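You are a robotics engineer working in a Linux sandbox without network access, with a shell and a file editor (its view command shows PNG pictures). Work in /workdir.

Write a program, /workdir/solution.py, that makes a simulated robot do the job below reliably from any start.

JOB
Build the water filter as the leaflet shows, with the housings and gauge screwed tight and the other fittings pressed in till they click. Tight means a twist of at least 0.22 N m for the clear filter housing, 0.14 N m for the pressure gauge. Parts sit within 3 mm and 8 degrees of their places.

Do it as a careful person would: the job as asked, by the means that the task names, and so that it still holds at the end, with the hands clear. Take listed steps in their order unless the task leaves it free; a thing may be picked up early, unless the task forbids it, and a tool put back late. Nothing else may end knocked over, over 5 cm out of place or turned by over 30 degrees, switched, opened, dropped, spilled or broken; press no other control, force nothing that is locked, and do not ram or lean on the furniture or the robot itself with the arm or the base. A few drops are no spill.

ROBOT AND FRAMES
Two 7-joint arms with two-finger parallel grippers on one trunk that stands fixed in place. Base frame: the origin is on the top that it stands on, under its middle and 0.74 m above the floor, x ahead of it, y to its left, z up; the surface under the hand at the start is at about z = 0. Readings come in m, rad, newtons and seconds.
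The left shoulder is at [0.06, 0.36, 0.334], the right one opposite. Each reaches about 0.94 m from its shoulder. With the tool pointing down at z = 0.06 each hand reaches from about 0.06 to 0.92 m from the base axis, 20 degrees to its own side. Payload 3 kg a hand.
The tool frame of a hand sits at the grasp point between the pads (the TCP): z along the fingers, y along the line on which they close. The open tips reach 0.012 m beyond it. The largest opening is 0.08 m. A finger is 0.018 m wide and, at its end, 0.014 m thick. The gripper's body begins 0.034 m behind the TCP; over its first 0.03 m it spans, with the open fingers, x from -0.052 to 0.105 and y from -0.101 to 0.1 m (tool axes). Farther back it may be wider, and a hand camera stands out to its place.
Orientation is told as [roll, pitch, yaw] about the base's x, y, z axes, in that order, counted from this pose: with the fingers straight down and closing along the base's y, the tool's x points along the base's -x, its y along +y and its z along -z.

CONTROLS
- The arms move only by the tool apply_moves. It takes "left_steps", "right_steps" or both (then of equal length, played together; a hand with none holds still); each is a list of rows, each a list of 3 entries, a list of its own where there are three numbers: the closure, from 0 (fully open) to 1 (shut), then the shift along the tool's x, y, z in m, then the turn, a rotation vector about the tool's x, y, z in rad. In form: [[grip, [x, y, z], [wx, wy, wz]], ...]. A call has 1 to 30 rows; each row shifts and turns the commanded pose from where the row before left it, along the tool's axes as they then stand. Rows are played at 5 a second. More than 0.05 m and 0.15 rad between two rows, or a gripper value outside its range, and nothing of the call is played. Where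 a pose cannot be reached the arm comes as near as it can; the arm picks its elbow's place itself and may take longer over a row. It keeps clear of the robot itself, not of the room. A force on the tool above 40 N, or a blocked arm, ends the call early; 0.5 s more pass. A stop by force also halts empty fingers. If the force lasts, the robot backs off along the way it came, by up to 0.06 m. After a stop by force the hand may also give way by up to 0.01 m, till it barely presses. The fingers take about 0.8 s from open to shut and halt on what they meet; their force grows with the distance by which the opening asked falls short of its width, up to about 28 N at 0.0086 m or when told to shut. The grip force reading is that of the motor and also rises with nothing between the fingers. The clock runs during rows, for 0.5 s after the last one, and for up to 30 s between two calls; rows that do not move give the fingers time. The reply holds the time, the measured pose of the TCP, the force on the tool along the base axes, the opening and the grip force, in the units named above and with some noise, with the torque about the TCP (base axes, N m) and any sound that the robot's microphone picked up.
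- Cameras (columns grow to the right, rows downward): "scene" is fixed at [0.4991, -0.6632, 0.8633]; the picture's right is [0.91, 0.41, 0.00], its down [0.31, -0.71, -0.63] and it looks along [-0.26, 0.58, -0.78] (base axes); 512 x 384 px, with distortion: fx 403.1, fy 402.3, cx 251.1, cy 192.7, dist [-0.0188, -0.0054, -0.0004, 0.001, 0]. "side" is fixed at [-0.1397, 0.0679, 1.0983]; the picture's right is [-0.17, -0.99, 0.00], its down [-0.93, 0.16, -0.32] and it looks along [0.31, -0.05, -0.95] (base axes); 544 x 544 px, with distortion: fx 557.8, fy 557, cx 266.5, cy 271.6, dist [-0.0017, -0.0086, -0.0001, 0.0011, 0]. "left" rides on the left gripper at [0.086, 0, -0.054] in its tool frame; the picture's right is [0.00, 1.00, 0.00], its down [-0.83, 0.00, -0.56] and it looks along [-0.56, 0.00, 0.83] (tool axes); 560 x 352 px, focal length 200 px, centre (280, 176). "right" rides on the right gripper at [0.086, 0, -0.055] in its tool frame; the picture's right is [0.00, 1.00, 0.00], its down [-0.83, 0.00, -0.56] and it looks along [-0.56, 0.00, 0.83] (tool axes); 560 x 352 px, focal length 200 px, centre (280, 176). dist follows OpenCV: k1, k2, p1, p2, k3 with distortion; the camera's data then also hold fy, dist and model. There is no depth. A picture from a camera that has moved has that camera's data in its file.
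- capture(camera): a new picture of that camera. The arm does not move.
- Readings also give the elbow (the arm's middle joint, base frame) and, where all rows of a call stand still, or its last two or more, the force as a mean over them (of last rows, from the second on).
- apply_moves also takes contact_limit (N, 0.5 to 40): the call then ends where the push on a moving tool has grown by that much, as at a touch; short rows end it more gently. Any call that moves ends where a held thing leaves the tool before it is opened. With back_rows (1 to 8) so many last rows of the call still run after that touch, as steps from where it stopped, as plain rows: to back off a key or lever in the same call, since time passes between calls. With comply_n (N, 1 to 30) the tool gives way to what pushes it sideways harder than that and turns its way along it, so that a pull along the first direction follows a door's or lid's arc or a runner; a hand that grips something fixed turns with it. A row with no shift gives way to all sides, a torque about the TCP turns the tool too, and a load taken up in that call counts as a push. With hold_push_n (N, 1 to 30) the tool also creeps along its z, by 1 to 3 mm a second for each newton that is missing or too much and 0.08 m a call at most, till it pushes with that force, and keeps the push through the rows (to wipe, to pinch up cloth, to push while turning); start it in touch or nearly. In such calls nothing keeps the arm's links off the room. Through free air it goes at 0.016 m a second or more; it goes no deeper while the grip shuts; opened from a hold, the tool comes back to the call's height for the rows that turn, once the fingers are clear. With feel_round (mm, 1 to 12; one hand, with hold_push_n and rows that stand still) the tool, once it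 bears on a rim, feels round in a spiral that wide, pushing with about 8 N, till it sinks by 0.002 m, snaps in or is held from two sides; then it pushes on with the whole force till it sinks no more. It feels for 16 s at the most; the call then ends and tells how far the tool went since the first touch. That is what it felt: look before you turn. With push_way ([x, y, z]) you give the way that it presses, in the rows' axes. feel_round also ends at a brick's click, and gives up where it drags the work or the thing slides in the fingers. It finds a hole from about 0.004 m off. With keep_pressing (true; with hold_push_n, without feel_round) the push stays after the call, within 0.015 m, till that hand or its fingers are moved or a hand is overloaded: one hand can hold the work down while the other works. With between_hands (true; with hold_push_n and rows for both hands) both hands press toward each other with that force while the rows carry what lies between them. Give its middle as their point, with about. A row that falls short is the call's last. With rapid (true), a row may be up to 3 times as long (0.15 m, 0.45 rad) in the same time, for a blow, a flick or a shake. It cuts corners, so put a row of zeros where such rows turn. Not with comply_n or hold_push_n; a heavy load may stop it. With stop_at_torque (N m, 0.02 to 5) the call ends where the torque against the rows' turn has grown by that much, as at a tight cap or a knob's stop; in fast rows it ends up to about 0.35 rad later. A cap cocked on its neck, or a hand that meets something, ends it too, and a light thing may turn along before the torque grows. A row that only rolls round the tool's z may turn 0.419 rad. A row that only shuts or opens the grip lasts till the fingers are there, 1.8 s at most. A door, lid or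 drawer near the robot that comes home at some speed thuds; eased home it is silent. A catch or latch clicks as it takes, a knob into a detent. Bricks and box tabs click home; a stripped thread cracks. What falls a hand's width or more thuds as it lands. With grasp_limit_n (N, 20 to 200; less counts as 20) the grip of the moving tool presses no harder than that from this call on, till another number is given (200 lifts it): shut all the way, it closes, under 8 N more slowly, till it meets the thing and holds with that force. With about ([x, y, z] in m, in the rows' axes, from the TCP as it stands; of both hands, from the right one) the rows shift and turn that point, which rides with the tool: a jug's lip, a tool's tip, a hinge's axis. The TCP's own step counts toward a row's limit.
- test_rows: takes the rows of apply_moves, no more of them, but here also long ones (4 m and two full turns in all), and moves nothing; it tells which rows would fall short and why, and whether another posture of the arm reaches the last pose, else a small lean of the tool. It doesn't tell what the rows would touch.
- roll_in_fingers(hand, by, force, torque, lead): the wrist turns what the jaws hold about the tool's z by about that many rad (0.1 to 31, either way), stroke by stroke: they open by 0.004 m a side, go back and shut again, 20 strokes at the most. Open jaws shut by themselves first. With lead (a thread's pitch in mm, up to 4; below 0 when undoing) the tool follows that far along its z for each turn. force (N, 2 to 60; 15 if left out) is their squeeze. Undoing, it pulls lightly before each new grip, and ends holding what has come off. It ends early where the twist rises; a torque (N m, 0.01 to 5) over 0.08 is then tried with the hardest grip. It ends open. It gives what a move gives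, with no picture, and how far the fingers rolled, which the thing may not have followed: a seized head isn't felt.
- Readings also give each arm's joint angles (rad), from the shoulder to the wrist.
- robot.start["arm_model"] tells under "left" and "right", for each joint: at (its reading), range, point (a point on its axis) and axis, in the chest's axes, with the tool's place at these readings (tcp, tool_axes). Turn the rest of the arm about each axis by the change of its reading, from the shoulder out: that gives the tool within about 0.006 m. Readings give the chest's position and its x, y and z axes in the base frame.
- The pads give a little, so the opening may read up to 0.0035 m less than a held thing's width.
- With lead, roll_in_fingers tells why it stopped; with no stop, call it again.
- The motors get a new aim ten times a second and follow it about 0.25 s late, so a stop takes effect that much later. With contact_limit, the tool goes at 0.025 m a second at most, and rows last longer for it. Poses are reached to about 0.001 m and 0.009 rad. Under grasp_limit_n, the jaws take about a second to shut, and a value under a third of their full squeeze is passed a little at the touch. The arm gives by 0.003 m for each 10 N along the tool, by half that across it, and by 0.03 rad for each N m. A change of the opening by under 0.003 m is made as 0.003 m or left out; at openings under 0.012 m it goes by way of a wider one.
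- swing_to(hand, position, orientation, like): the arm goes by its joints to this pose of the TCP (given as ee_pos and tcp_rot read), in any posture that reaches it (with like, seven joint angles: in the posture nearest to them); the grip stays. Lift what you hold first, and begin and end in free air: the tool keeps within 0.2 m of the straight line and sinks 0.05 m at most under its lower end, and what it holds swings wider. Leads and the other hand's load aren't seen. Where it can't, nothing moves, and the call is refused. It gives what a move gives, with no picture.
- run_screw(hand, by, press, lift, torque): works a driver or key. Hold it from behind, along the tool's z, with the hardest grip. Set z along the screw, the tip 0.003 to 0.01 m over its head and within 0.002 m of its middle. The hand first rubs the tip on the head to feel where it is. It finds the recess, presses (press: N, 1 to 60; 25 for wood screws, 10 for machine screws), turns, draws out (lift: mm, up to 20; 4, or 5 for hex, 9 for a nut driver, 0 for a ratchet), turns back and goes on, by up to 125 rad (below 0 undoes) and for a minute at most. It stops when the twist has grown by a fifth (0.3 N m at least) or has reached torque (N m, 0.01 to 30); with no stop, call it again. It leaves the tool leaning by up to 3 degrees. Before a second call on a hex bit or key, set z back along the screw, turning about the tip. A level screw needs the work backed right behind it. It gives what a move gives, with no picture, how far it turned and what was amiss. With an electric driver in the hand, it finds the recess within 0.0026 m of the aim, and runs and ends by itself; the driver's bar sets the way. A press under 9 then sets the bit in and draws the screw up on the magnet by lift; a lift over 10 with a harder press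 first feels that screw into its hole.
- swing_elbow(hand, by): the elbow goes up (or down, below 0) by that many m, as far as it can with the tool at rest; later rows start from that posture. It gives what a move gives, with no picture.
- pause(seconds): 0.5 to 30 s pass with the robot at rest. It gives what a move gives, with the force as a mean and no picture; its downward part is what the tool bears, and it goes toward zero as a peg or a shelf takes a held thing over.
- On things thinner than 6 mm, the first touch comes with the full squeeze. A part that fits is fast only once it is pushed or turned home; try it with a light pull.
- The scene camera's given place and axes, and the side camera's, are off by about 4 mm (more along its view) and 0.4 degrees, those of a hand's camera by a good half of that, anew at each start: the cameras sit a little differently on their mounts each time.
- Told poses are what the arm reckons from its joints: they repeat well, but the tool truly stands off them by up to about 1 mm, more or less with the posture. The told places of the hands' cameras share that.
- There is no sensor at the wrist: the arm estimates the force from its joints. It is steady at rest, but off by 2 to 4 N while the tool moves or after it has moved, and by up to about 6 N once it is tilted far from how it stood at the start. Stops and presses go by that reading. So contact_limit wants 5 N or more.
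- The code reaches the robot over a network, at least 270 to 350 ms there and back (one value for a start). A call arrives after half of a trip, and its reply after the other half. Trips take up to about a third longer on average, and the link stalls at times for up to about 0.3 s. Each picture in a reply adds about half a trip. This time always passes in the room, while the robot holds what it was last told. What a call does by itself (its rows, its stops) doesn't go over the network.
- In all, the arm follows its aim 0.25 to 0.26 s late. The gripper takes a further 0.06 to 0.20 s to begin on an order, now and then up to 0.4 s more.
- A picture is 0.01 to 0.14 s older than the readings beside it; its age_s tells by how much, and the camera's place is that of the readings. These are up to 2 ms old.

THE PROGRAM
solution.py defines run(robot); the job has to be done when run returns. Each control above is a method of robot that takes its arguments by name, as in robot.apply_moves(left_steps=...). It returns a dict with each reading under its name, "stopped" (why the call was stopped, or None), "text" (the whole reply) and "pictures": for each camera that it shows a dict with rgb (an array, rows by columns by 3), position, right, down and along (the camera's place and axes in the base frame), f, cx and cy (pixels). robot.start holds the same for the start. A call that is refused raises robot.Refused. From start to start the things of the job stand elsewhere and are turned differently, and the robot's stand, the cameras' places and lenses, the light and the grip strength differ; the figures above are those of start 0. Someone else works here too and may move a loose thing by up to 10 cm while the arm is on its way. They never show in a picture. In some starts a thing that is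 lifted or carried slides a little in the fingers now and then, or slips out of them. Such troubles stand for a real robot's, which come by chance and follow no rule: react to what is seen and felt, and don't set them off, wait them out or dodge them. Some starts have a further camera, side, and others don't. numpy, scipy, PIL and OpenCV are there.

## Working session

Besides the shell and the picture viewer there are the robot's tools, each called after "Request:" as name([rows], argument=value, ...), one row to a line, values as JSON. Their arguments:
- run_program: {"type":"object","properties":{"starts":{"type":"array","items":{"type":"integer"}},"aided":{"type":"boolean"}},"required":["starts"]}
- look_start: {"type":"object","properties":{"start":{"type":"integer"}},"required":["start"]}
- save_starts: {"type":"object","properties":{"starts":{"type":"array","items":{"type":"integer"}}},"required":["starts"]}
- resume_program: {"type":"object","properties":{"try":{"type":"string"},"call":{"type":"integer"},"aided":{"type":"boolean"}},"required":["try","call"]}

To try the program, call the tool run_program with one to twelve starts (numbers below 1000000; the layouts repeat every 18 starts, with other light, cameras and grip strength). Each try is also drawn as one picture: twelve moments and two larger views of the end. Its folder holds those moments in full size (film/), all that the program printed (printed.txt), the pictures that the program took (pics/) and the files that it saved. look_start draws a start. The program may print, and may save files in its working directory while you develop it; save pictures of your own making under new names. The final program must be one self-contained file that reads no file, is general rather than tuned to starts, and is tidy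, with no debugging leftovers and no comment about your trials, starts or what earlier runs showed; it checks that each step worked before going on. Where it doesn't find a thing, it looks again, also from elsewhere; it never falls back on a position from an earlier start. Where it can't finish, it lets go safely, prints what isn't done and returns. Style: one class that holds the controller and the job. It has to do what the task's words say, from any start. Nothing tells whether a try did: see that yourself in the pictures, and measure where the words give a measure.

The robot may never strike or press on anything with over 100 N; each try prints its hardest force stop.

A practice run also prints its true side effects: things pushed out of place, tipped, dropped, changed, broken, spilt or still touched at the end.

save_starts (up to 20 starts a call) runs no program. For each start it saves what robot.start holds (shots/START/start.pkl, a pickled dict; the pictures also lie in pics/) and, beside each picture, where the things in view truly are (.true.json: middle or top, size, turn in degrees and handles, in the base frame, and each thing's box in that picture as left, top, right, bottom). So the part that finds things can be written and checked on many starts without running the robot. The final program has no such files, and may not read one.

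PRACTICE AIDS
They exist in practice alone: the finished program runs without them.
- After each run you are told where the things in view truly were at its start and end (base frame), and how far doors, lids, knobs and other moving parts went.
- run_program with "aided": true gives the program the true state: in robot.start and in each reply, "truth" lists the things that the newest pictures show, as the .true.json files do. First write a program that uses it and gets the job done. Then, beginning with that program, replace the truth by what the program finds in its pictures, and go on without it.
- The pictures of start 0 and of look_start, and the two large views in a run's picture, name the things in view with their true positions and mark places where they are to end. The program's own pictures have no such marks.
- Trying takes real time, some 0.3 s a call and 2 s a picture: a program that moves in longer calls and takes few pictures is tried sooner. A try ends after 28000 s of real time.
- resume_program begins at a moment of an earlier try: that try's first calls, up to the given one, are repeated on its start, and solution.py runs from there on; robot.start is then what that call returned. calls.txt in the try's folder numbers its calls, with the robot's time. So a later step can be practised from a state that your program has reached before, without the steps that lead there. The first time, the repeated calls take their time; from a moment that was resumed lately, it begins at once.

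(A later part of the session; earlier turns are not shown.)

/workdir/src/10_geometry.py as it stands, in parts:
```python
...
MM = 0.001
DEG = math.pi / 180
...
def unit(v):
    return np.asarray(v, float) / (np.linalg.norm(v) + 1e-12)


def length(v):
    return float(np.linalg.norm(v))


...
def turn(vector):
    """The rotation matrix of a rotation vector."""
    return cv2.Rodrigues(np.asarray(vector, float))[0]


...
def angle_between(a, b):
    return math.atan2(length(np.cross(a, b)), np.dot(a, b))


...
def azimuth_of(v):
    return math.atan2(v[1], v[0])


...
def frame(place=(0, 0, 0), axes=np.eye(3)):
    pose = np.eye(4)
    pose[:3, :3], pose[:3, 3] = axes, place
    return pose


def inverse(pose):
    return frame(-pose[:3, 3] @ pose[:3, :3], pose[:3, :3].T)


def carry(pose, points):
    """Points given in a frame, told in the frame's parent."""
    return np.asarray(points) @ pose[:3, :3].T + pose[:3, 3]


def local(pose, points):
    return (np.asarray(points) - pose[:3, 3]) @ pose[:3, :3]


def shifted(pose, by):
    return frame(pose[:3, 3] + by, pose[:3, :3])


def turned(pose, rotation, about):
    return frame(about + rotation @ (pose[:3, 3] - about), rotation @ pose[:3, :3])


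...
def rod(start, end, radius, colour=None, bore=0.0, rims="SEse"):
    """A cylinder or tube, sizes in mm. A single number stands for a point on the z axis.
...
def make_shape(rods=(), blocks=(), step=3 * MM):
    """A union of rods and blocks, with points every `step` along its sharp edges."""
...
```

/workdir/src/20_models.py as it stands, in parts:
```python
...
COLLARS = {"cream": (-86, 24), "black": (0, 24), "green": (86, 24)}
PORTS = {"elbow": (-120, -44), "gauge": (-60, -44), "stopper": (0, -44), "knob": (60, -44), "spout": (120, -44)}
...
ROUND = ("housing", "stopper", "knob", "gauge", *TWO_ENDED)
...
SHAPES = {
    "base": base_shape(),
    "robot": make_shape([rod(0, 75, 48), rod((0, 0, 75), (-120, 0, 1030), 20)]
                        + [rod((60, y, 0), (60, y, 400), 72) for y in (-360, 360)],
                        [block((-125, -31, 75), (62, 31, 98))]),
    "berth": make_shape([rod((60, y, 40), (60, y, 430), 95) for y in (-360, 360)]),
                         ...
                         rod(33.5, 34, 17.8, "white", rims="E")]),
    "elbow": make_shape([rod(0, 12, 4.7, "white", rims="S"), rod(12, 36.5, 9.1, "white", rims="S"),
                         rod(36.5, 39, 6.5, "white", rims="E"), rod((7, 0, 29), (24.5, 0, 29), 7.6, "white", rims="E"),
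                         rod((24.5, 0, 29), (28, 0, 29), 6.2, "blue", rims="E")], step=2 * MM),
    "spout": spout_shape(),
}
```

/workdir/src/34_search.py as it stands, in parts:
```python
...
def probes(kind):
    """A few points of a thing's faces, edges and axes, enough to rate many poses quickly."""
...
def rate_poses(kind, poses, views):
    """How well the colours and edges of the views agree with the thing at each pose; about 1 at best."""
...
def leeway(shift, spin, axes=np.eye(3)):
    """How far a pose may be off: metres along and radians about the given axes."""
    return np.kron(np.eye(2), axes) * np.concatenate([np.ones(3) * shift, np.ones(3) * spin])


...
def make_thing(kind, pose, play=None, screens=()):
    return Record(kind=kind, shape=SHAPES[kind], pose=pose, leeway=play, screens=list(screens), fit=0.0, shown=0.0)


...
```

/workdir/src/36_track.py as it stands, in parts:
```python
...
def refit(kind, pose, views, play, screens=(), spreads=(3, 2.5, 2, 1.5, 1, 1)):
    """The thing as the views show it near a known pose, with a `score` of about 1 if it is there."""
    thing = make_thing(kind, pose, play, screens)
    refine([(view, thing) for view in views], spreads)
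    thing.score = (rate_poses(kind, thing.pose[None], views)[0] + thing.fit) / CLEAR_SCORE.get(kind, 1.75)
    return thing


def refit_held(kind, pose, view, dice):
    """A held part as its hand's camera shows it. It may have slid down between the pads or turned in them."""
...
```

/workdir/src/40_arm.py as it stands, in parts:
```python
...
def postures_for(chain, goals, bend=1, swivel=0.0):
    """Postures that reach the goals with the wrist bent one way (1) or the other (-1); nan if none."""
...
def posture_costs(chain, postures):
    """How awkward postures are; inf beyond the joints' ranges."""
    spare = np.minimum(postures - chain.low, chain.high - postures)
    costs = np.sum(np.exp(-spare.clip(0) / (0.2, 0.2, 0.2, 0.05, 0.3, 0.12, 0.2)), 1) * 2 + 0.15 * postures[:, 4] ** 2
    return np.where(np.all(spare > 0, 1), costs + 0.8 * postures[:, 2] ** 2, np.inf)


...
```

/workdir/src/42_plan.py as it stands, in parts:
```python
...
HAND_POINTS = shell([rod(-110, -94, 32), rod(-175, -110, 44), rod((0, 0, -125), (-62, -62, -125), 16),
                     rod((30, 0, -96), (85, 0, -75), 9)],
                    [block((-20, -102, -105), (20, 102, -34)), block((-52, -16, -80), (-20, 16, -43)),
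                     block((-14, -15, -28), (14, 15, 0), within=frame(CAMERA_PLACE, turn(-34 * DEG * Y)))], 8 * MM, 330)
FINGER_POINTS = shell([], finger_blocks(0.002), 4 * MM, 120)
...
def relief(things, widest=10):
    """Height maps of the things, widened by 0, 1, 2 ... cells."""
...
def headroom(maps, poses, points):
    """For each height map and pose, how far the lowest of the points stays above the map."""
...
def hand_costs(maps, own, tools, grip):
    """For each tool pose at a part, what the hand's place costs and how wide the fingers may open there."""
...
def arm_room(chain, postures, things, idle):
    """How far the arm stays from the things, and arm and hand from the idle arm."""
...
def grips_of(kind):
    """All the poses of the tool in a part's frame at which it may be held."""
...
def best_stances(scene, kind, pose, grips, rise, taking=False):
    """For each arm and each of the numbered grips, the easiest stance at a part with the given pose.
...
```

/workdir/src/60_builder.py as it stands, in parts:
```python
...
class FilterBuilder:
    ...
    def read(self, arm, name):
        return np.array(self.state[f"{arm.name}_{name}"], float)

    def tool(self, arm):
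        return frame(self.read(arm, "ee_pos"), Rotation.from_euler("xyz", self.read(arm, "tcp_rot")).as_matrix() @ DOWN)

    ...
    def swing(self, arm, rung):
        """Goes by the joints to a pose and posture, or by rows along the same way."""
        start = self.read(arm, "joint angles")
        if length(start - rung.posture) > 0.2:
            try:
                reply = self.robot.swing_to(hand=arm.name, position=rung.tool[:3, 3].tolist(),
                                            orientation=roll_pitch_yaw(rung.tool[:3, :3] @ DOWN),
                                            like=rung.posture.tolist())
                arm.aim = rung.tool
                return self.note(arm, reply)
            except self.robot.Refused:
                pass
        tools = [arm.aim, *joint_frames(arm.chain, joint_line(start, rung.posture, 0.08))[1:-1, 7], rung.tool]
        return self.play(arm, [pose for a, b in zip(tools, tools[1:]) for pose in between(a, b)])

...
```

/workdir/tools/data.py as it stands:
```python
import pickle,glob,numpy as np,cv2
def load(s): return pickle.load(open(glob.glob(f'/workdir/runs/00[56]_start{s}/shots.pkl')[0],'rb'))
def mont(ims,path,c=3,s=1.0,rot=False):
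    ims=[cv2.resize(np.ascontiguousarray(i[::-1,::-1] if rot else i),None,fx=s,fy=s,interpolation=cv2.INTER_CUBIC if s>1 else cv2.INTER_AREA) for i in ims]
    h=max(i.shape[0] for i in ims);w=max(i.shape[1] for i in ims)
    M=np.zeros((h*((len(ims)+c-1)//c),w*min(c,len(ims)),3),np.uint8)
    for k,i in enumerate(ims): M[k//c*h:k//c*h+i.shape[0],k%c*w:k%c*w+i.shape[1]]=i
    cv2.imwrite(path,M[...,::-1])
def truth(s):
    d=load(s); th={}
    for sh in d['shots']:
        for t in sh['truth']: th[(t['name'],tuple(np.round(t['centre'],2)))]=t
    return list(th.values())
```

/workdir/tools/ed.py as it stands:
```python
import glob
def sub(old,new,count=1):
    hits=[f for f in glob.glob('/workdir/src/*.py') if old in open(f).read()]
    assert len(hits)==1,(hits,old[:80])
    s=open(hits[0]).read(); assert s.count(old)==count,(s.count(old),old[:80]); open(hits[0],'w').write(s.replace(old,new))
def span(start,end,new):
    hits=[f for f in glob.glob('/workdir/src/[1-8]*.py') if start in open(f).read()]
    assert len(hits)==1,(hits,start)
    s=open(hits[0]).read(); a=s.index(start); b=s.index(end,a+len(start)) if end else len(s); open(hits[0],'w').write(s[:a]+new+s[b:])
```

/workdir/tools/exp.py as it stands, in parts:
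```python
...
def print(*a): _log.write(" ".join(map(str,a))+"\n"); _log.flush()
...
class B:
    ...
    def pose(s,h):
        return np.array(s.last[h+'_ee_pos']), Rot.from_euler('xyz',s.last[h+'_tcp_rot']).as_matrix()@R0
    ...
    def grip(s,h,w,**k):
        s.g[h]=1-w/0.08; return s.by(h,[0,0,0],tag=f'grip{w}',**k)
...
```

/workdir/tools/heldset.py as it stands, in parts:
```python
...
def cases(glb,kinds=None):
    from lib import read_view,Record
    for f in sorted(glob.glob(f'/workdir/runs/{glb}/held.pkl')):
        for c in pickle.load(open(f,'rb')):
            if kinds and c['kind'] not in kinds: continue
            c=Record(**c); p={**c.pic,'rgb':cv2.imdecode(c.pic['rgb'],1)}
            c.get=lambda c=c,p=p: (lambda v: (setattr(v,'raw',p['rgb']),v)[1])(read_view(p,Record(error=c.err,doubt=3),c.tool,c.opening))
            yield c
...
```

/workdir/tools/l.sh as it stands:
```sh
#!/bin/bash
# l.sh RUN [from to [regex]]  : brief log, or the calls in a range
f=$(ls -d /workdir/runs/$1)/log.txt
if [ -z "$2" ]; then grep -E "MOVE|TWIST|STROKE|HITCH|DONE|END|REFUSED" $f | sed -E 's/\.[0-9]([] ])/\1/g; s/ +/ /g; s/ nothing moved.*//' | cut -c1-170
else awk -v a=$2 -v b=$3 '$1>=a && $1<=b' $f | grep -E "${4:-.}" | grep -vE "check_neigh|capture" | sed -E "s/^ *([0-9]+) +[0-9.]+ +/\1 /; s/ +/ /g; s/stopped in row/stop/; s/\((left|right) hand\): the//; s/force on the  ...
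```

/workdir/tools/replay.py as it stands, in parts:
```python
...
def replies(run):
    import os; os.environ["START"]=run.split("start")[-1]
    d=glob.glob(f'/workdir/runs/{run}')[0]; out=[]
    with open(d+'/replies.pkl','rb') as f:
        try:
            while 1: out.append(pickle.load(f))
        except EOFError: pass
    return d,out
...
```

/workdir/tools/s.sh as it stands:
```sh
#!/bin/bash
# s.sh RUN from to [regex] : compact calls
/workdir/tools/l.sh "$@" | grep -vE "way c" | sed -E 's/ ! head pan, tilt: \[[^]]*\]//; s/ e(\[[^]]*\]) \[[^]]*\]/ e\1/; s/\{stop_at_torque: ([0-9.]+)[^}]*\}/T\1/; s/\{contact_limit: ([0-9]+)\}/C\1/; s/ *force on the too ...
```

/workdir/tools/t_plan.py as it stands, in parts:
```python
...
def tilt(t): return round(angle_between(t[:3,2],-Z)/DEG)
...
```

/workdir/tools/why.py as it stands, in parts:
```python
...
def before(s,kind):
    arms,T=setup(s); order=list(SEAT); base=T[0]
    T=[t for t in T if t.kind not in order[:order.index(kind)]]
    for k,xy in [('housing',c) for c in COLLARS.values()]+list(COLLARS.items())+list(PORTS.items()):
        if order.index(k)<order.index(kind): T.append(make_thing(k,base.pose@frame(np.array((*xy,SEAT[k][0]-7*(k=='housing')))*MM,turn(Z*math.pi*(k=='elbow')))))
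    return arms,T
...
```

```bash
cd /workdir/tools; export OMP_NUM_THREADS=1; cat > /tmp/a.py <<'F'
from ed import *
span('''    "elbow": make_shape([rod(0, 12''','''    "spout": spout_shape''','''    "elbow": make_shape([rod(0, 12.6, 4.7, "white", rims="S"), rod(12.6, 36.5, 9.05, "white"),
                         rod(36.5, 38.9, 6.5, "white", rims="E"), rod((7, 0, 29), (24, 0, 29), 7.6, "white", rims="E"),
                         rod((24, 0, 29), (28, 0, 29), 6.3, "blue", rims="E")], step=2 * MM),
''')
F
python < /tmp/a.py
cat > t_held.py <<'F'
"""offline test of refit_held variants (functions in /tmp/v.py): real cases and made-up slides"""
import sys
from lib import *
import heldset, lib
part=int(sys.argv[1]); kinds=sys.argv[2].split(',') if len(sys.argv)>2 else None
G=vars(lib); exec(open('/tmp/v.py').read(),G); out=[]
for i,c in enumerate(heldset.cases('0[12]*',kinds)):
    if i%2!=part or not c.true or c.n>4: continue
    if c.kind in COLLARS and i%6>1: continue
    v=c.get(); sh=SHAPES[c.kind]; pose=c.tool@inverse(c.grip); dice=np.random.default_rng(i)
    true=np.array(c.true['centre'])-(pose[:3,:3]@np.array([1.7,0,3.3])*MM if c.kind=='spout' else 0)
    def err(P):
        t=angle_between(P[:3,2],Z)/DEG; dt=min(abs(t-c.true['tilt']),abs(180-t-c.true['tilt'])); e=(carry(P,sh.middle)-true)*1e3
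        return [length(e[:2])+max(dt-0.5,0)*DEG*sh.reach*700,abs(e[2]),dt]
    for fake in (0,1):
        if fake and (c.kind=='ring' or c.n>1 or length(carry(pose,sh.middle)-true)>0.005): continue
        P=shifted(pose,fake*dice.uniform(0.005,0.01 if sh.reach<0.04 else 0.025)*Z); o=dict(run=c.run,call=c.call,kind='cart' if c.kind in COLLARS else c.kind,fake=fake,prior=err(P))
        for name,f in G['VARIANTS'].items(): t=f(c,P,v,dice); o[name]=err(t.pose)+[t.score]
        out.append(o)
pickle.dump(out,open(f'/tmp/h{part}.pkl','wb'))
F
cat > t_held.sh <<'F'
cd /workdir/tools; export OMP_NUM_THREADS=1
python t_held.py 0 $1 & python t_held.py 1 $1; wait
python - <<'G'
import pickle,numpy as np
np.set_printoptions(suppress=True,precision=1,linewidth=200)
O=pickle.load(open('/tmp/h0.pkl','rb'))+pickle.load(open('/tmp/h1.pkl','rb')); V=list(O[0])[4:]
for k in sorted({o['kind'] for o in O}):
  for fake in (0,1):
    A=[o for o in O if o['kind']==k and o['fake']==fake]
    if A: print(f'{k:8}{"slid" if fake else "    "}{len(A):4}',*[f"| {v} {np.percentile([o[v][0] for o in A],[50,90,100])} z{np.percentile([o[v][1] for o in A],90):.1f}" for v in V[fake:]])
G
F
cat > /tmp/v.py <<'F'
def new_held(kind, pose, view, dice, wobble, S=0.001, K=0.03):
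    def oddity(poses):
        moves = (poses @ np.append(local(pose, pivot), 1))[:, :3] - pivot
        turns = Rotation.from_matrix(poses[:, :3, :3] @ pose[:3, :3].T).as_rotvec()
        sizes = np.hstack([moves @ axes, turns @ axes]) / spreads
        sizes[:, 2] = sizes[:, 2].clip(-3)
        sizes[:, 5] *= kind not in ROUND
        return K * np.log1p(sizes ** 2).sum(1)

    def fitted(guess):
        play = leeway(spreads[:3] * S / 0.0015, spreads[3:], axes)
        play[:3, 3:] = np.cross(play[3:, 3:].T, carry(guess, SHAPES[kind].middle) - pivot).T
        return refit(kind, guess, [view], play, (), (4, 3, 2.5, 2, 1.5, 1))

    across, pivot = view.tool[:3, 1], view.tool[:3, 3]
    ahead = unit(np.cross(across, Z))
    axes = np.column_stack([ahead, across, np.cross(ahead, across)])
    spreads = np.array([0.0015, 0.0007, 0.0015, 0.015, wobble, 0.03])
    hold_left = carry(pose, probes(kind).hull)[:, 2].max() - carry(view.tool, FINGER_POINTS)[:, 2].min()
    steps = dice.standard_t(2, (900, 6)) * spreads * (1, 0, 1, 0, 1, kind not in ROUND) * (dice.random((900, 6)) < 0.7)
    steps[500:, 2] = -dice.uniform(0.004, np.clip(hold_left, 0.005, 0.035), 400)
    guesses = np.array([shifted(turned(pose, turn(axes @ step[3:]), pivot), axes @ step[:3]) for step in steps])
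    merits = rate_poses(kind, guesses, [view]) - oddity(guesses)
    picks = [*np.argsort(-merits[:500])[[0, 3, 10]], *500 + np.argsort(-merits[500:])[[0, 5]]]
    return max(map(fitted, [pose, *guesses[picks]]), key=lambda thing: thing.score - oddity(thing.pose[None])[0])
W=lambda c:0.015 if abs(c.was[2,2])>0.99 and c.kind not in('ring','spout') else 0.03
VARIANTS=dict(old=lambda c,P,v,d:refit_held(c.kind,P,v,d),a=lambda c,P,v,d:new_held(c.kind,P,v,d,W(c)),b=lambda c,P,v,d:new_held(c.kind,P,v,d,W(c),0.0025))
F
time bash t_held.sh
```

```text
cart          35 | prior [0.9 1.6 2.9] z1.7 | old [0.9 1.7 2.3] z1.2 | a [0.9 1.7 3. ] z1.2 | b [0.9 1.4 2.5] z1.3
cart    slid  15 | old [1.1 1.9 2.5] z1.5 | a [0.9 1.7 2.5] z5.9 | b [1.  1.6 1.8] z1.4
elbow         85 | prior [1.6 4.  7.7] z2.4 | old [1.4 4.4 6. ] z2.1 | a [1.2 3.6 6. ] z1.8 | b [1.2 3.3 5.4] z1.7
elbow   slid  31 | old [1.2 2.5 3.1] z5.5 | a [1.2 2.6 3.3] z6.0 | b [1.1 2.4 3. ] z5.6
gauge         54 | prior [1.  2.3 3. ] z2.1 | old [1.  1.9 3.3] z1.6 | a [1.2 2.3 2.6] z1.6 | b [1.5 2.4 3. ] z1.5
gauge   slid  26 | old [2.  3.7 4.3] z1.7 | a [1.5 2.8 3.8] z2.1 | b [1.6 2.5 2.6] z1.8
housing      108 | prior [ 1.   2.7 18.1] z1.6 | old [ 1.2  2.6 17.9] z1.6 | a [ 1.2  2.7 17.3] z1.5 | b [ 1.3  2.6 16.9] z1.5
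housing slid  51 | old [ 1.3  2.9 81.1] z5.9 | a [1.1 2.7 7.4] z4.2 | b [1.2 2.5 7.7] z4.6
knob          26 | prior [0.8 2.4 3.6] z1.9 | old [0.8 2.2 9.9] z4.6 | a [0.6 1.2 1.6] z2.5 | b [0.8 1.2 1.6] z2.3
knob    slid  11 | old [ 0.9  2.7 10.8] z6.1 | a [0.9 1.4 2. ] z3.5 | b [0.7 1.5 1.8] z2.8
ring         113 | prior [1.9 4.2 5.8] z1.9 | old [1.  2.4 4. ] z1.5 | a [1.1 2.1 4.8] z2.2 | b [1.1 2.5 5.3] z2.2
spout         23 | prior [ 1.6  8.9 13. ] z3.5 | old [ 1.5 23.8 30.1] z27.5 | a [ 1.7 10.  13.4] z3.7 | b [ 1.5  8.8 13.5] z3.5
spout   slid   9 | old [2.9 7.2 8.2] z5.2 | a [0.9 3.8 5.6] z4.7 | b [1.2 3.9 6.1] z4.2
stopper       32 | prior [0.7 1.3 2.3] z1.6 | old [1.1 4.2 6.5] z6.1 | a [0.8 1.2 3.4] z1.7 | b [0.8 1.3 3.4] z1.7
stopper slid  11 | old [2.  4.5 5. ] z8.7 | a [0.8 1.8 3. ] z5.6 | b [0.8 1.6 3.8] z4.5
real	1m9.718s
user	2m16.746s
sys	0m0.376s
```

```bash
cd /workdir/tools; export OMP_NUM_THREADS=1; cat > /tmp/a.py <<'F'
import pickle,numpy as np
np.set_printoptions(suppress=True,precision=1,linewidth=200)
O=pickle.load(open('/tmp/h0.pkl','rb'))+pickle.load(open('/tmp/h1.pkl','rb'))
for o in sorted(O,key=lambda o:(o['kind'],o['run'],o['call'])):
    if o['b'][0]>3.2 and not o['fake']: print(o['kind'],o['run'][2:],o['call'],np.array(o['prior']),np.array(o['b']))
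F
python < /tmp/a.py
```

```text
elbow 9_start10 287 [2.1 0.4 3.8] [3.3 0.1 4.1 1.1]
elbow 9_start11 375 [1.2 1.3 0.1] [4.4 1.4 8.6 1.3]
elbow 9_start14 331 [6.6 5.9 2.9] [3.8 6.2 1.2 0.7]
elbow 9_start14 333 [7.7 5.5 3.9] [5.4 6.2 3.6 0.7]
elbow 9_start14 358 [3.3 0.2 4.9] [3.2 0.3 4.7 0.9]
elbow 9_start17 401 [2.3 1.7 4.4] [3.7 1.6 4.8 1.1]
elbow 9_start17 467 [6.2 1.2 1.7] [5.1 2.5 1.7 1. ]
elbow 9_start17 469 [5.5 1.6 0.3] [3.4 1.5 0.2 1. ]
elbow 9_start4 343 [3.8 5.8 3.8] [4.7 0.9 3.7 1. ]
elbow 9_start6 371 [5.8 2.2 3.9] [4.7 0.2 3.8 1. ]
housing 8_start1 539 [18.1  1.1  8.7] [16.9  0.9  8.6  0.6]
housing 8_start1 574 [16.3  1.1  7.3] [9.  0.5 3.5 0.8]
housing 8_start15 356 [2.5 0.4 0.6] [3.4 2.7 1.6 0.6]
housing 8_start8 455 [2.4 0.6 2. ] [5.5 1.7 1.8 0.5]
housing 9_start14 283 [3.9 1.5 2.8] [4.2 1.8 2.8 0.9]
housing 9_start17 227 [0.8 0.9 0.2] [3.6 0.3 2.7 0.8]
housing 9_start6 227 [1.3 0.4 0.7] [5.8 0.8 3.3 0.8]
ring 8_start13 110 [4.2 0.4 2.8] [3.9 0.7 1.4 0.9]
ring 8_start15 45 [4.7 1.6 9.2] [5.3 3.8 9.4 1. ]
ring 9_start0 59 [4.1 3.6 5.9] [3.3 2.3 5.7 1.2]
ring 9_start4 42 [1.9 0.2 3.9] [3.3 0.6 3.8 1.2]
spout 8_start12 672 [6.3 1.2 3.9] [5.4 1.3 3.7 0.7]
spout 8_start12 674 [5.8 1.8 3.2] [6.3 2.  3.3 0.7]
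spout 8_start12 684 [13.   3.7  4.1] [13.5  3.9  4.5  0.5]
spout 8_start7 756 [9.1 1.3 3.7] [8.9 3.2 0.1 0.7]
spout 8_start7 758 [9.1 1.6 3.2] [11.2  3.3  3.   0.6]
spout 8_start7 761 [8.1 1.4 2.4] [6.6 1.4 1.9 0.6]
spout 8_start7 763 [8.  1.1 2.7] [8.  1.2 2.5 0.5]
stopper 8_start7 681 [0.8 0.6 0.1] [3.4 0.6 6.2 0.9]
```

```bash
cd /workdir/tools; ./s.sh 019_start5 252 270 | grep -vE "swing"| cut -c1-150; ./s.sh 019_start6 322 338 | grep -vE "swing"| cut -c1-150; grep -h "stops so far" -m0 ../runs/019_start6/log.txt; cat > /tmp/a.py <<'F'
from replay import *
import re
for s in (6,10,11,3):
    d,R=replies(f'019_start{s}'); last=''
    for k,(n,a,r) in enumerate(R):
        if isinstance(r,dict) and r.get('stopped'):
            m=re.findall(r'([0-9.]+) N\b',r['text'])
            if m and max(map(float,m))>34: print(s,k,{x:y for x,y in a.items() if 'steps' not in x},[l[:260] for l in r['text'].split('\n') if l.startswith('stopped')])
F
python < /tmp/a.py | head -12; ./s.sh 019_start4 117 123; ./s.sh 019_start0 73 79
```

```text
252 . r 1 [279.1 21.3 150.4] op 40.8 
252 TWIST 0.49 run3.02
252 DONE housing run3.02
252 MOVE poke right [522.8 195.9 32.8] tilt45 op0 c16.3 [0.6 -40.3 0.0] [525.5 134.3 28.8]
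253 . r 2 [278.2 21.7 210.3] op 40.8 
255 . r 1 [523.1 196.0 152.6] op 0.0 
256 . r 2 [522.4 195.9 62.7] op 0.0 
257 . r 12 C8 [522.9 196.0 32.8] op 0.0 
258 . r 11 C33 [523.7 155.2 33.0] op 0.0 
259 . r 4 [522.6 167.3 83.2] op 0.0 
259 HITCH housing is not where it was 
260 . r 1 [522.9 167.4 83.0] op 12.0 
261 . r 2 [522.9 166.7 173.2] op 12.0 
264 . l 1 [515.7 200.5 208.2] op 79.7 
269 search housing s0.81 f0.51 [526.5 85.2 27.2] err[-0.5 1.2 -0.8] tilt 91.6/91
269 MOVE housing right [520.8 124.5 38.0] tilt32 op71 c8.2 -> right [393.6 -213.3 45.2] tilt15 op79 c9.4 w55 z16 gc1.5 cpu74 real1188
322 . r 1 [329.7 86.0 150.7] op 40.9 
322 TWIST 0.59 run3.05
322 DONE housing run3.05
322 MOVE poke right [231.2 -20.2 30.0] tilt0 op0 c2.5 [3.5 39.9 0.0] [242.7 109.3 0.0]
323 . r 2 [329.4 86.2 240.7] op 40.9 
325 . r 1 [231.0 -20.2 150.1] op 0.0 
326 . r 3 [231.3 -20.0 59.8] op 0.0 
327 . r 12 C8 [231.3 -20.1 30.1] op 0.0 
328 . r 11 C33 [229.8 -11.8 29.1] e[-5.0 -31.6 -1.0] op 9.3 ! stop 7   at 40 N 
329 . r 4 [229.1 -24.2 79.9] op 0.0 
329 HITCH base is not where it was 
330 . r 1 [229.1 -23.9 79.8] op 12.0 
331 . r 2 [229.7 -23.8 169.5] op 12.0 
333 . r 1 [242.7 39.2 207.6] op 79.8 
338 find_holder base s0.79 f0.72 d[0.1 0.1 0.0] [240.8 72.8 28.0] err[-1.2 0.8 -1.0] tilt 0.0/0 yaw -6.3/-6.0
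338 find_holder base s0.21 f0.21 d[1.6 -0.4 0.0] [244.3 108.9 28.0] err[2.3 36.9 -1.0] tilt 0.0/0 yaw -5.4/-6.0
338 MOVE elbow left [391.1 456.7 25.2] tilt32 op55 c3.3 -> left [312.5 335.3 44.8] tilt60 op55 c13.2 w37 z35 gc1.1 cpu86 real1631
6 328 {'contact_limit': 33} ['stopped in row 7 (right hand): the force on the tool passed its limit at 40 N (the readings are from after the stop); the commanded pose is now the measured one']
6 355 {'contact_limit': 8} ["stopped in row 7 (left hand): the force on the tool changed by as much as was asked; the commanded pose now lies on the row's line, as far along as the tool got"]
6 356 {'contact_limit': 8} ["stopped in row 2 (left hand): the force on the tool changed by as much as was asked; the commanded pose now lies on the row's line, as far along as the tool got"]
6 357 {'hold_push_n': 9, 'feel_round': 4, 'push_way': [-0.8679203628474033, 0.0014901078929114298, 0.4967011408616845]} ['stopped in row 5 (left hand): it sank and bears again, or is held from two sides; the commanded pose is now the measured one']
6 374 {'contact_limit': 8} ["stopped in row 6 (right hand): the force on the tool changed by as much as was asked; the commanded pose now lies on the row's line, as far along as the tool got"]
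6 375 {'contact_limit': 8} ["stopped in row 2 (right hand): the force on the tool changed by as much as was asked; the commanded pose now lies on the row's line, as far along as the tool got"]
6 376 {'hold_push_n': 26, 'feel_round': 4, 'push_way': [0.21334742830078224, 0.0019539514857787876, 0.9769744402547254]} ['stopped in row 5 (right hand): it sank and bears again, or is held from two sides; the commanded pose is now the measured one']
6 394 {'contact_limit': 8} ["stopped in row 7 (left hand): the force on the tool changed by as much as was asked; the commanded pose now lies on the row's line, as far along as the tool got"]
6 440 {'stop_at_torque': 0.5} ['stopped in row 9 (left hand): the torque grew by the amount asked; the commanded pose is now the measured one']
6 457 {'contact_limit': 8} ["stopped in row 8 (left hand): the force on the tool changed by as much as was asked; the commanded pose now lies on the row's line, as far along as the tool got"]
6 477 {'contact_limit': 27} ["stopped in row 11 (left hand): the force on the tool changed by as much as was asked; the commanded pose now lies on the row's line, as far along as the tool got"]
6 495 {'contact_limit': 27} ["stopped in row 13 (right hand): the force on the tool changed by as much as was asked; the commanded pose now lies on the row's line, as far along as the tool got"]
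117 . l 1 [265.3 -382.3 125.5] op 63.8 
118 approach cream s1.13 f0.81 d[0.1 0.1 0.1] [265.0 -382.7 53.4] err[-0.0 0.3 -0.6] tilt 0.4/0
119 . l 11 C8 [264.2 -383.5 98.1] op 63.8 
120 . l 1 [264.3 -383.6 98.2] op 40.3 
121 . l 3 [265.2 -383.0 122.4] op 40.3 
121 HITCH RuntimeError there is no free way for the arm 
121 MOVE cream held -> left [188.6 56.9 127.6] tilt30 op64 c0.6 final w40 z91 gc1.2 cpu36 real491
121 HITCH RuntimeError there is no free way for the arm 
121 MOVE cream held -> left [187.3 56.1 127.6] tilt30 op64 c0.6 final w40 z91 gc1.2 cpu37 real492
122 . l swing [446.1 261.2 461.1] op 40.3 dq0.02
123 . l swing [187.4 55.9 247.1] op 40.3 dq0.05
73 track base s1.11 f0.71 d[-0.1 -0.2 -0.0] [211.4 -34.2 28.0] err[-0.6 -0.2 -1.0] tilt 0.0/0 yaw -5.3/-5.0
73 refit_ring ring s1.10 f0.83 d[0.0 0.0 -0.0] [128.0 -2.3 36.0] err[0.0 -1.3 -0.0] tilt 0.0/0
73 DONE ring 
73 MOVE ring right [164.0 257.3 31.5] tilt45 op14 c4.8 -> right [237.6 -21.8 70.5] tilt45 op10 c2.2 final w4 z16 gc2.5 cpu32 real349
74 . l 1 [113.2 18.6 123.7] op 12.0 
75 . l 1 [112.9 18.6 154.0] op 12.0 
76 . l swing [445.8 459.2 462.2] op 12.0 dq0.02
76 HITCH RuntimeError there is no free way for the arm 
76 MOVE ring right [158.0 265.0 31.6] tilt30 op14 c4.4 -> right [226.2 -33.7 70.6] tilt30 op10 c3.7 final w4 z16 gc2.5 cpu34 real362
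77 REFUSED swing_to it found no way there; nothing moved {hand: right, position: [0.15795339350594664, 0.2649537619843361, 0.24159082831888895], orien
78 . r 26 [158.8 263.3 242.3] e[0.8 -1.7 0.7] op 80.0 ! right hand out of reach, approached as far as the arm can: row 26 (row 26: the arm would meet 
78 HITCH arm did not get through 
78 MOVE ring left [166.8 255.2 31.5] tilt45 op14 c4.4 -> left [191.7 -25.4 70.5] tilt45 op10 c2.2 final w4 z16 gc2.5 cpu35 real374
79 . r swing [446.4 -458.8 461.7] op 80.0 dq0.01Exception ignored on flushing sys.stdout:
BrokenPipeError: [Errno 32] Broken pipe
```

```bash
cd /workdir/tools; cat > /tmp/a.py <<'F'
from replay import *
import re,os
for d in sorted(glob.glob('/workdir/runs/01[3-9]*/replies.pkl')):
    run=d.split('/')[-2]; _,R=replies(run); P={}
    for k,(n,a,r) in enumerate(R):
        if isinstance(r,dict):
            for t in r.get('truth') or []:
                if any(x in t['name'] for x in ('base','board','leaflet')): P.setdefault(t['name'].split()[0]+t['name'].split()[-1][:2],[]).append([*t['centre'][:2],t['yaw']/1000])
            for l in r['text'].split('\n'):
                if 'passed its limit' in l: print('   ',run,k,{x:y for x,y in a.items() if 'steps' not in x and x not in('like','position','orientation','push_way')},re.findall(r'at ([0-9]+) N',l))
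    m={k:np.round(np.ptp(v,0)*1000).astype(int).tolist() for k,v in P.items()}
    m={k:v for k,v in m.items() if max(v)>1}
    if m: print(run,m)
F
python < /tmp/a.py; cat ../runs/019_start6/printed.txt | head; cat ../view/truths.txt | head -5
```

```text
    013_start7 273 {} ['40']
    013_start7 308 {} ['40']
013_start7 {'filterba': [51, 344, 130], 'waterle': [12, 6, 1], 'bluebo': [15, 10, 3]}
018_start12 {'bluebo': [5, 4, 2]}
018_start13 {'greybo': [2, 3, 1]}
    018_start15 97 {'contact_limit': 12} ['40']
    018_start2 241 {} ['40']
018_start7 {'filterba': [1, 2, 1], 'bluebo': [4, 4, 1]}
018_start8 {'filterba': [2, 3, 0]}
    019_start10 63 {'contact_limit': 12} ['40']
019_start10 {'greybo': [9, 6, 1]}
    019_start11 52 {'contact_limit': 12} ['40']
019_start11 {'greybo': [3, 7, 0]}
019_start14 {'greybo': [5, 4, 1]}
019_start17 {'filterba': [0, 2, 0], 'greybo': [9, 9, 1]}
019_start4 {'filterba': [2, 2, 1]}
    019_start6 328 {'contact_limit': 33} ['40']
019_start6 {'filterba': [2, 5, 1], 'greybo': [1, 2, 0]}
019_start9 {'filterba': [3, 1, 360], 'greybo': [3, 3, 0]}
START 0 [0.4678, 0.4718, 0.338] [0.5503, -0.0128, 0.3076] [-0.0001, -0.0, 0.334] [1.0, 0.0004, 0.0] [ 0.4991 -0.6632  0.8633] [-0.1397  0.0679  1.0983]
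    black carbon filter      [0.386, -0.33, 0.054] [0.04, 0.04, 0.092] -176.0 0 [0.008, 0.1] {}
    blue flow knob           [0.204, -0.182, 0.015] [0.03, 0.03, 0.021] 157.0 90 [-0.006, 0.036] {}
    clear filter housing     [0.322, 0.189, 0.064] [0.056, 0.056, 0.112] -165.0 0 [0.008, 0.12] {}
    clear filter housing     [0.342, 0.373, 0.064] [0.056, 0.056, 0.112] -87.0 0 [0.008, 0.12] {}
```

```bash
cd /workdir/tools; export OMP_NUM_THREADS=1; cat why.py seatmap.py t_plan.py
```

```text
"""why.py layouts kind n : clearances (hand/other, hand/own, shut fingers, open fingers, fingers/own) and reach costs, at the part and at its seat"""
from t_plan import *
def before(s,kind):
    arms,T=setup(s); order=list(SEAT); base=T[0]
    T=[t for t in T if t.kind not in order[:order.index(kind)]]
    for k,xy in [('housing',c) for c in COLLARS.values()]+list(COLLARS.items())+list(PORTS.items()):
        if order.index(k)<order.index(kind): T.append(make_thing(k,base.pose@frame(np.array((*xy,SEAT[k][0]-7*(k=='housing')))*MM,turn(Z*math.pi*(k=='elbow')))))
    return arms,T
def why(arms,O,part,n):
    kind=part.kind; maps=relief(O+[make_thing('berth',np.eye(4))]); own=relief([part],2); rows=[]
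    print(kind,'at',middle_of(part)*1000,'up',part.pose[2,:3],'foot',round(foot_of(kind,part.pose)*1000,1))
    for n_,g in enumerate(grips_of(kind)+rough_grips(part)):
        tools=alike_poses(kind,part.pose)@g.pose; tools=tools[(tools[:,2,2]<.1)&(abs(tools[:,2,1])<.6)]
        if not len(tools): continue
        f=finger_points(g.width+2*MM*g.gaps[-1])
        R=np.array([headroom([maps[2]],tools,HAND_POINTS)[0]-.0021,headroom([own[2]],tools,HAND_POINTS)[0]-.003,headroom([maps[1]],tools,finger_points(g.width))[0],headroom([maps[1]],tools,f)[0],headroom([own[1]],tools,finger_points(g.width+2*MM*g.gaps[0]))[0]]).T*1000
        C=np.array([reach_costs(a.chain,tools,.05,O,a.idle_twin,True)[0] for a in arms]).T
        rows+=[(r.min(),n_,'w%.0f'%(g.width*1e3),tilt(t),round(azimuth_of(-t[:3,2])/DEG),round(t[2,1],2),r.round(1),c.round(1)) for r,t,c in zip(R,tools,C)]
    rows.sort(key=lambda r:-r[0])
    for r in rows[:1]+[r for r in rows if np.isfinite(r[-1]).any()][:n]: print('    ',*r[1:])
if __name__=='__main__':
    kind,n=sys.argv[2],int(sys.argv[3])
    for s in eval(sys.argv[1]):
        arms,T=before(s,kind); print('layout',s)
        for part in [t for t in T if t.kind==kind and (len(sys.argv)<5 or eval(sys.argv[4])(t))]: why(arms,[t for t in T if t is not part],part,n)
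        if kind in PORTS: why(arms,[t for t in T if t.kind!=kind],make_thing(kind,T[0].pose@frame(np.array((*PORTS[kind],SEAT[kind][0]))*MM,turn(Z*math.pi*(kind=='elbow')))),n)
"""seatmap.py kind yaws: best put cost at the seat over base positions"""
from t_plan import *
arms,T=setup(0)
if len(sys.argv)<2:
    for s in range(18):
        b=setup(s)[1][0].pose; print(s,(b[:2,3]*1000).round(),round(azimuth_of(b[:3,0])/DEG),end=' | ')
    sys.exit()
kind=sys.argv[1]; order=list(SEAT)
if len(sys.argv)>3: exec(sys.argv[3])
for yaw in eval(sys.argv[2]):
    print('yaw',yaw,'rows x=.21..33, cols y=+.08..-.08')
    for x in (.21,.24,.27,.30,.33):
        line=''
        for y in (.08,.04,0,-.04,-.08):
            B=frame((x,y,0),turn(yaw*DEG*Z)); O=[make_thing('base',B),make_thing('robot',np.eye(4))]
            for k,xy in [('housing',c) for c in COLLARS.values()]+list(PORTS.items()):
                if order.index(k)<order.index(kind): O.append(make_thing(k,B@frame(np.array((*xy,SEAT[k][0]-7*(k=='housing')))*MM,turn(Z*math.pi*(k=='elbow')))))
            sc=Record(arms=arms,things=O,maps=relief(O+[make_thing('berth',np.eye(4))]),thorough=True)
            f=best_stances(sc,kind,B@frame(np.array((*PORTS[kind],SEAT[kind][0]))*MM,turn(Z*math.pi*(kind=='elbow'))),dict(enumerate(grips_of(kind))),.052)
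            b=min(f.values(),key=lambda s:s.cost+s.grip.cost,default=None)
            line+=f"{b.arm.name[0]}{tilt(b.tool):2d}={b.cost+b.grip.cost:4.1f}  " if b else '   X      '
        print(line,flush=True)
import sys,time
from lib import *
np.set_printoptions(suppress=True,precision=2,linewidth=200)
PARK=np.array([-0.25,-0.6,0,2.35,0,1.25,0])
SEAT={'ring':(55,55),'cream':(37,56),'black':(37,56),'green':(37,56),'housing':(45.4,129),'elbow':(35.7,47.7),'gauge':(40,45.5),'stopper':(35,45.5),'knob':(40.5,52.5),'spout':(35.5,53.5)}
import os
if not os.path.exists('/workdir/view/walls.pkl'):
    o={}
    for s in range(18):
        W,_=col_views(s); wy=0.4+table_edge(W[3:6],np.array([.55,.4,0]),Y,.35); o[s]=(0.45+table_edge(W[3:6],np.array([.45,wy-.17,0]),X,.15),wy)
    pickle.dump(o,open('/workdir/view/walls.pkl','wb'))
WALLS=pickle.load(open('/workdir/view/walls.pkl','rb'))
def setup(s):
    st=load(s)['start']; chest=frame(st['chest position'],np.transpose(st['chest axes']))
    arms=[Record(name=h,chain=make_chain(st['arm_model'][h],chest),failures=[]) for h in ('left','right')]
    for a,b in (arms,arms[::-1]): a.idle_twin=arm_thing(b.chain,PARK)
    T=[make_thing(k,at_rest(k,p) if k in HOLDS else p) for k,p in pickle.load(open(f'/workdir/view/found{s}.pkl','rb'))]
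    return arms,T+[make_thing('robot',np.eye(4)),make_thing('walls',frame((*WALLS[s],0)))]
def tilt(t): return round(angle_between(t[:3,2],-Z)/DEG)
if __name__=='__main__':
  for s in eval(sys.argv[1]):
    arms,T=setup(s); base=T[0]; t0=time.time(); line=''
    jobs=[('ring',c) for c in COLLARS.values()]+list(COLLARS.items())+[('housing',c) for c in COLLARS.values()]+list(PORTS.items())
    for kind,xy in jobs:
        seat=base.pose@frame(np.array((*xy,SEAT[kind][0]))*MM,turn(Z*math.pi*(kind=='elbow'))); line+=f" {kind[:2]}:"
        for n in range(3):
          for styles in (False,True):
            opts=[]
            for part in [t for t in T if t.kind==kind and not hasattr(t,'done')]:
                O=[t for t in T if t is not part]
                sc=Record(arms=arms,things=O,maps=relief(O+[make_thing('berth',np.eye(4))]),thorough=styles)
                opts.append(plan_move(sc,part,seat,(SEAT[kind][1]-SEAT[kind][0])*MM,2+2*n))
            m=min(opts,key=lambda o:o.cost); part=m.part
            if m.cost<12: break
          if m.cost>1e3: line+='XXXXX'; break
          if m.cost>6 or n: line+=f"{m.take.arm.name[0].upper()}{tilt(m.take.tool)}/{tilt(m.put.tool)}={m.cost:.0f}"+'*'*styles+'~'*int(m.take.grip.cost>1.4)
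          if m.put.final: break
          line+='P>' if m.put.part[2,3]>.035 else 'S>' if m.put.depth else '>'; part.pose=m.put.part
        part.pose=shifted(seat,-Z*{'ring':.021,'housing':.0074,'gauge':.0037}.get(kind,0)); part.done=1
    print(s,f'{time.time()-t0:.0f}s',line,flush=True)
```

```bash
cd /workdir/tools; export OMP_NUM_THREADS=1; python seatmap.py; echo; cat > /tmp/a.py <<'F'
from why import *
arms,T=before(0,'elbow'); O=[t for t in T if t.kind!='elbow']
P=T[0].pose@frame(np.array((*PORTS['elbow'],35.7))*MM,turn(Z*math.pi)); print(P[:3,3])
part=make_thing('elbow',P); own=relief([part],2)
M={k:relief([t for t in O if t.kind==k]) for k in ('robot','housing','base')}
for g in grips_of('elbow'):
    t=P@g.pose
    if t[2,2]>-.3: continue
    R={k:round(headroom([m[2]],t[None],HAND_POINTS)[0,0]*1e3) for k,m in M.items()}
    if min(R.values())<-25: continue
    row=[]
    for a in arms:
        best=None
        for st in itertools.product((1,-1),(0,-.7,.7)):
            q=postures_for(a.chain,t[None],*st)
            if np.isfinite(q).all():
                r=(round(arm_room(a.chain,q,O,a.idle_twin)[0]*1e3),round(posture_costs(a.chain,q)[0],1),round(q[0,3],2))
                best=max(best,r) if best else r
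        row.append(best)
    print('w%.0f'%(g.width*1e3),'c%.1f'%g.cost,tilt(t),round(azimuth_of(-t[:3,2])/DEG),'cam',round(azimuth_of(t[:3,0])/DEG),R,row)
F
python < /tmp/a.py | sed 's/np.float64//g'
```

```text
0 [212. -34.] -5 | 1 [325. 104.] -4 | 2 [337.  46.] 11 | 3 [286.  71.] -81 | 4 [273.  30.] -2 | 5 [285.  -1.] 14 | 6 [244.  75.] -6 | 7 [361. -82.] -91 | 8 [335.  11.] 166 | 9 [249.  -3.] 180 | 10 [288. -78.] -154 | 11 [343. -57.] 159 | 12 [323.  -4.] -176 | 13 [320. 118.] 160 | 14 [324. -14.] -159 | 15 [305. -53.] 9 | 16 [382. 109.] 93 | 17 [328.  41.] -28 | 
[ 0.09 -0.07  0.04]
w37 c0.0 60 -95 cam -95 {'robot': 4, 'housing': 4, 'base': 4} [(-54, (inf), (1.79)), None]
w37 c0.0 45 -95 cam -95 {'robot': 32, 'housing': 32, 'base': 32} [(-37, (0.5), (2.01)), None]
w37 c0.0 30 -95 cam -95 {'robot': 60, 'housing': 60, 'base': 58} [(-22, (0.5), (2.23)), None]
w37 c0.0 15 -95 cam -95 {'robot': 30, 'housing': 68, 'base': 54} [(-12, (0.5), (2.43)), (-9, (2.2), (2.77))]
w37 c0.0 0 -180 cam -95 {'robot': 25, 'housing': 27, 'base': 52} [(15, (0.5), (2.59)), None]
w37 c1.0 30 -95 cam -95 {'robot': 68, 'housing': 68, 'base': 66} [(-22, (0.5), (2.24)), None]
w37 c1.0 25 -95 cam -95 {'robot': 77, 'housing': 77, 'base': 61} [(-6, (0.5), (2.31)), None]
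w37 c1.0 20 -95 cam -95 {'robot': 40, 'housing': 86, 'base': 61} [(-6, (0.5), (2.37)), None]
w37 c1.0 15 -95 cam -95 {'robot': 38, 'housing': 76, 'base': 62} [(-13, (0.5), (2.44)), None]
w37 c1.0 10 -95 cam -95 {'robot': 36, 'housing': 64, 'base': 61} [(-14, (0.5), (2.5)), None]
w37 c0.3 72 -95 cam -95 {'robot': -17, 'housing': -17, 'base': -17} [(-69, (inf), (1.57)), None]
w37 c0.3 66 -95 cam -95 {'robot': -5, 'housing': -5, 'base': -5} [(-61, (inf), (1.66)), None]
w37 c0.3 60 -95 cam -95 {'robot': 7, 'housing': 7, 'base': 7} [(-53, (inf), (1.76)), None]
w37 c0.3 54 -95 cam -95 {'robot': 19, 'housing': 19, 'base': 19} [(-45, (0.5), (1.84)), None]
w37 c0.3 48 -95 cam -95 {'robot': 30, 'housing': 30, 'base': 30} [(-33, (0.5), (1.93)), None]
w37 c0.3 42 -95 cam -95 {'robot': 41, 'housing': 41, 'base': 41} [(-47, (0.5), (2.03)), None]
w37 c0.3 36 -95 cam -95 {'robot': 52, 'housing': 52, 'base': 52} [(-47, (0.5), (2.12)), None]
w37 c2.0 60 -95 cam -95 {'robot': 7, 'housing': 7, 'base': 7} [(-55, (inf), (1.74)), None]
w37 c2.0 45 -95 cam -95 {'robot': 35, 'housing': 35, 'base': 35} [(-40, (0.5), (1.97)), None]
w37 c0.0 0 -180 cam 85 {'robot': 25, 'housing': -6, 'base': 52} [(15, (0.5), (2.59)), None]
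w37 c0.0 15 -95 cam 85 {'robot': 31, 'housing': 8, 'base': 54} [(-12, (0.4), (2.43)), (45, (1.7), (2.78))]
w37 c0.0 30 -95 cam 85 {'robot': 80, 'housing': 31, 'base': 53} [(-22, (0.5), (2.23)), None]
w37 c0.8 45 -95 cam 85 {'robot': 62, 'housing': 62, 'base': 56} [(-37, (0.5), (2.01)), None]
w37 c0.8 60 -95 cam 85 {'robot': 44, 'housing': 44, 'base': 44} [(-54, (0.6), (1.79)), None]
w37 c1.0 10 -95 cam 85 {'robot': 36, 'housing': 12, 'base': 62} [(-14, (0.4), (2.5)), None]
w37 c1.0 15 -95 cam 85 {'robot': 39, 'housing': 16, 'base': 62} [(-13, (0.4), (2.44)), (45, (1.7), (2.77))]
w37 c1.0 20 -95 cam 85 {'robot': 40, 'housing': 23, 'base': 62} [(-6, (0.4), (2.37)), (30, (3.4), (2.77))]
w37 c1.0 25 -95 cam 85 {'robot': 93, 'housing': 29, 'base': 62} [(-6, (0.4), (2.31)), None]
w37 c1.0 30 -95 cam 85 {'robot': 88, 'housing': 39, 'base': 61} [(-22, (0.4), (2.24)), None]
w37 c1.1 36 -95 cam 85 {'robot': 76, 'housing': 76, 'base': 63} [(-47, (0.5), (2.12)), None]
w37 c1.1 42 -95 cam 85 {'robot': 69, 'housing': 69, 'base': 66} [(-47, (0.5), (2.03)), None]
w37 c1.1 48 -95 cam 85 {'robot': 62, 'housing': 62, 'base': 62} [(-33, (0.5), (1.93)), None]
w37 c1.1 54 -95 cam 85 {'robot': 54, 'housing': 54, 'base': 54} [(-45, (0.5), (1.84)), None]
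w37 c1.1 60 -95 cam 85 {'robot': 47, 'housing': 47, 'base': 47} [(-53, (0.6), (1.76)), None]
w37 c1.1 66 -95 cam 85 {'robot': 40, 'housing': 40, 'base': 40} [(-61, (0.6), (1.66)), None]
w37 c1.1 72 -95 cam 85 {'robot': 33, 'housing': 33, 'base': 33} [(-69, (0.6), (1.57)), None]
w37 c2.8 45 -95 cam 85 {'robot': 65, 'housing': 65, 'base': 65} [(-40, (0.5), (1.97)), None]
w37 c2.8 60 -95 cam 85 {'robot': 47, 'housing': 47, 'base': 47} [(-55, (0.6), (1.74)), None]
```

```bash
cd /workdir/tools; export OMP_NUM_THREADS=1; cat > /tmp/a.py <<'F'
from why import *
arms,T=before(0,'elbow'); O=[t for t in T if t.kind!='elbow']
P=T[0].pose@frame(np.array((*PORTS['elbow'],35.7))*MM,turn(Z*math.pi)); print(arms[1].chain.low,arms[1].chain.high)
sc=Record(arms=arms,things=O,maps=relief(O+[make_thing('berth',np.eye(4))]),thorough=True)
f=best_stances(sc,'elbow',P,dict(enumerate(grips_of('elbow'))),.052)
for s in f.values(): print(s.arm.name,tilt(s.tool),round(s.cost,1),s.grip.cost,s.posture, hand_costs(sc.maps,relief([make_thing('elbow',P)],2),s.tool[None],s.grip)[0])
F
python < /tmp/a.py | sed 's/np.float64//g'; python t_plan.py "[0]"
```

```text
[-2.76 -1.63 -2.76  0.85 -2.76 -0.48 -3.55] [2.76 1.63 2.76 2.96 2.76 3.02 1.98]
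0 20s  ri: ri:R45/45=9~ ri:R45/45=14*~ cr: bl: gr: ho: ho: ho: el:XXXXX ga:R51/0=12*S>L30/30=4 st:R30/30=8 kn:L8/0=13*>R15/75=9 sp:
```

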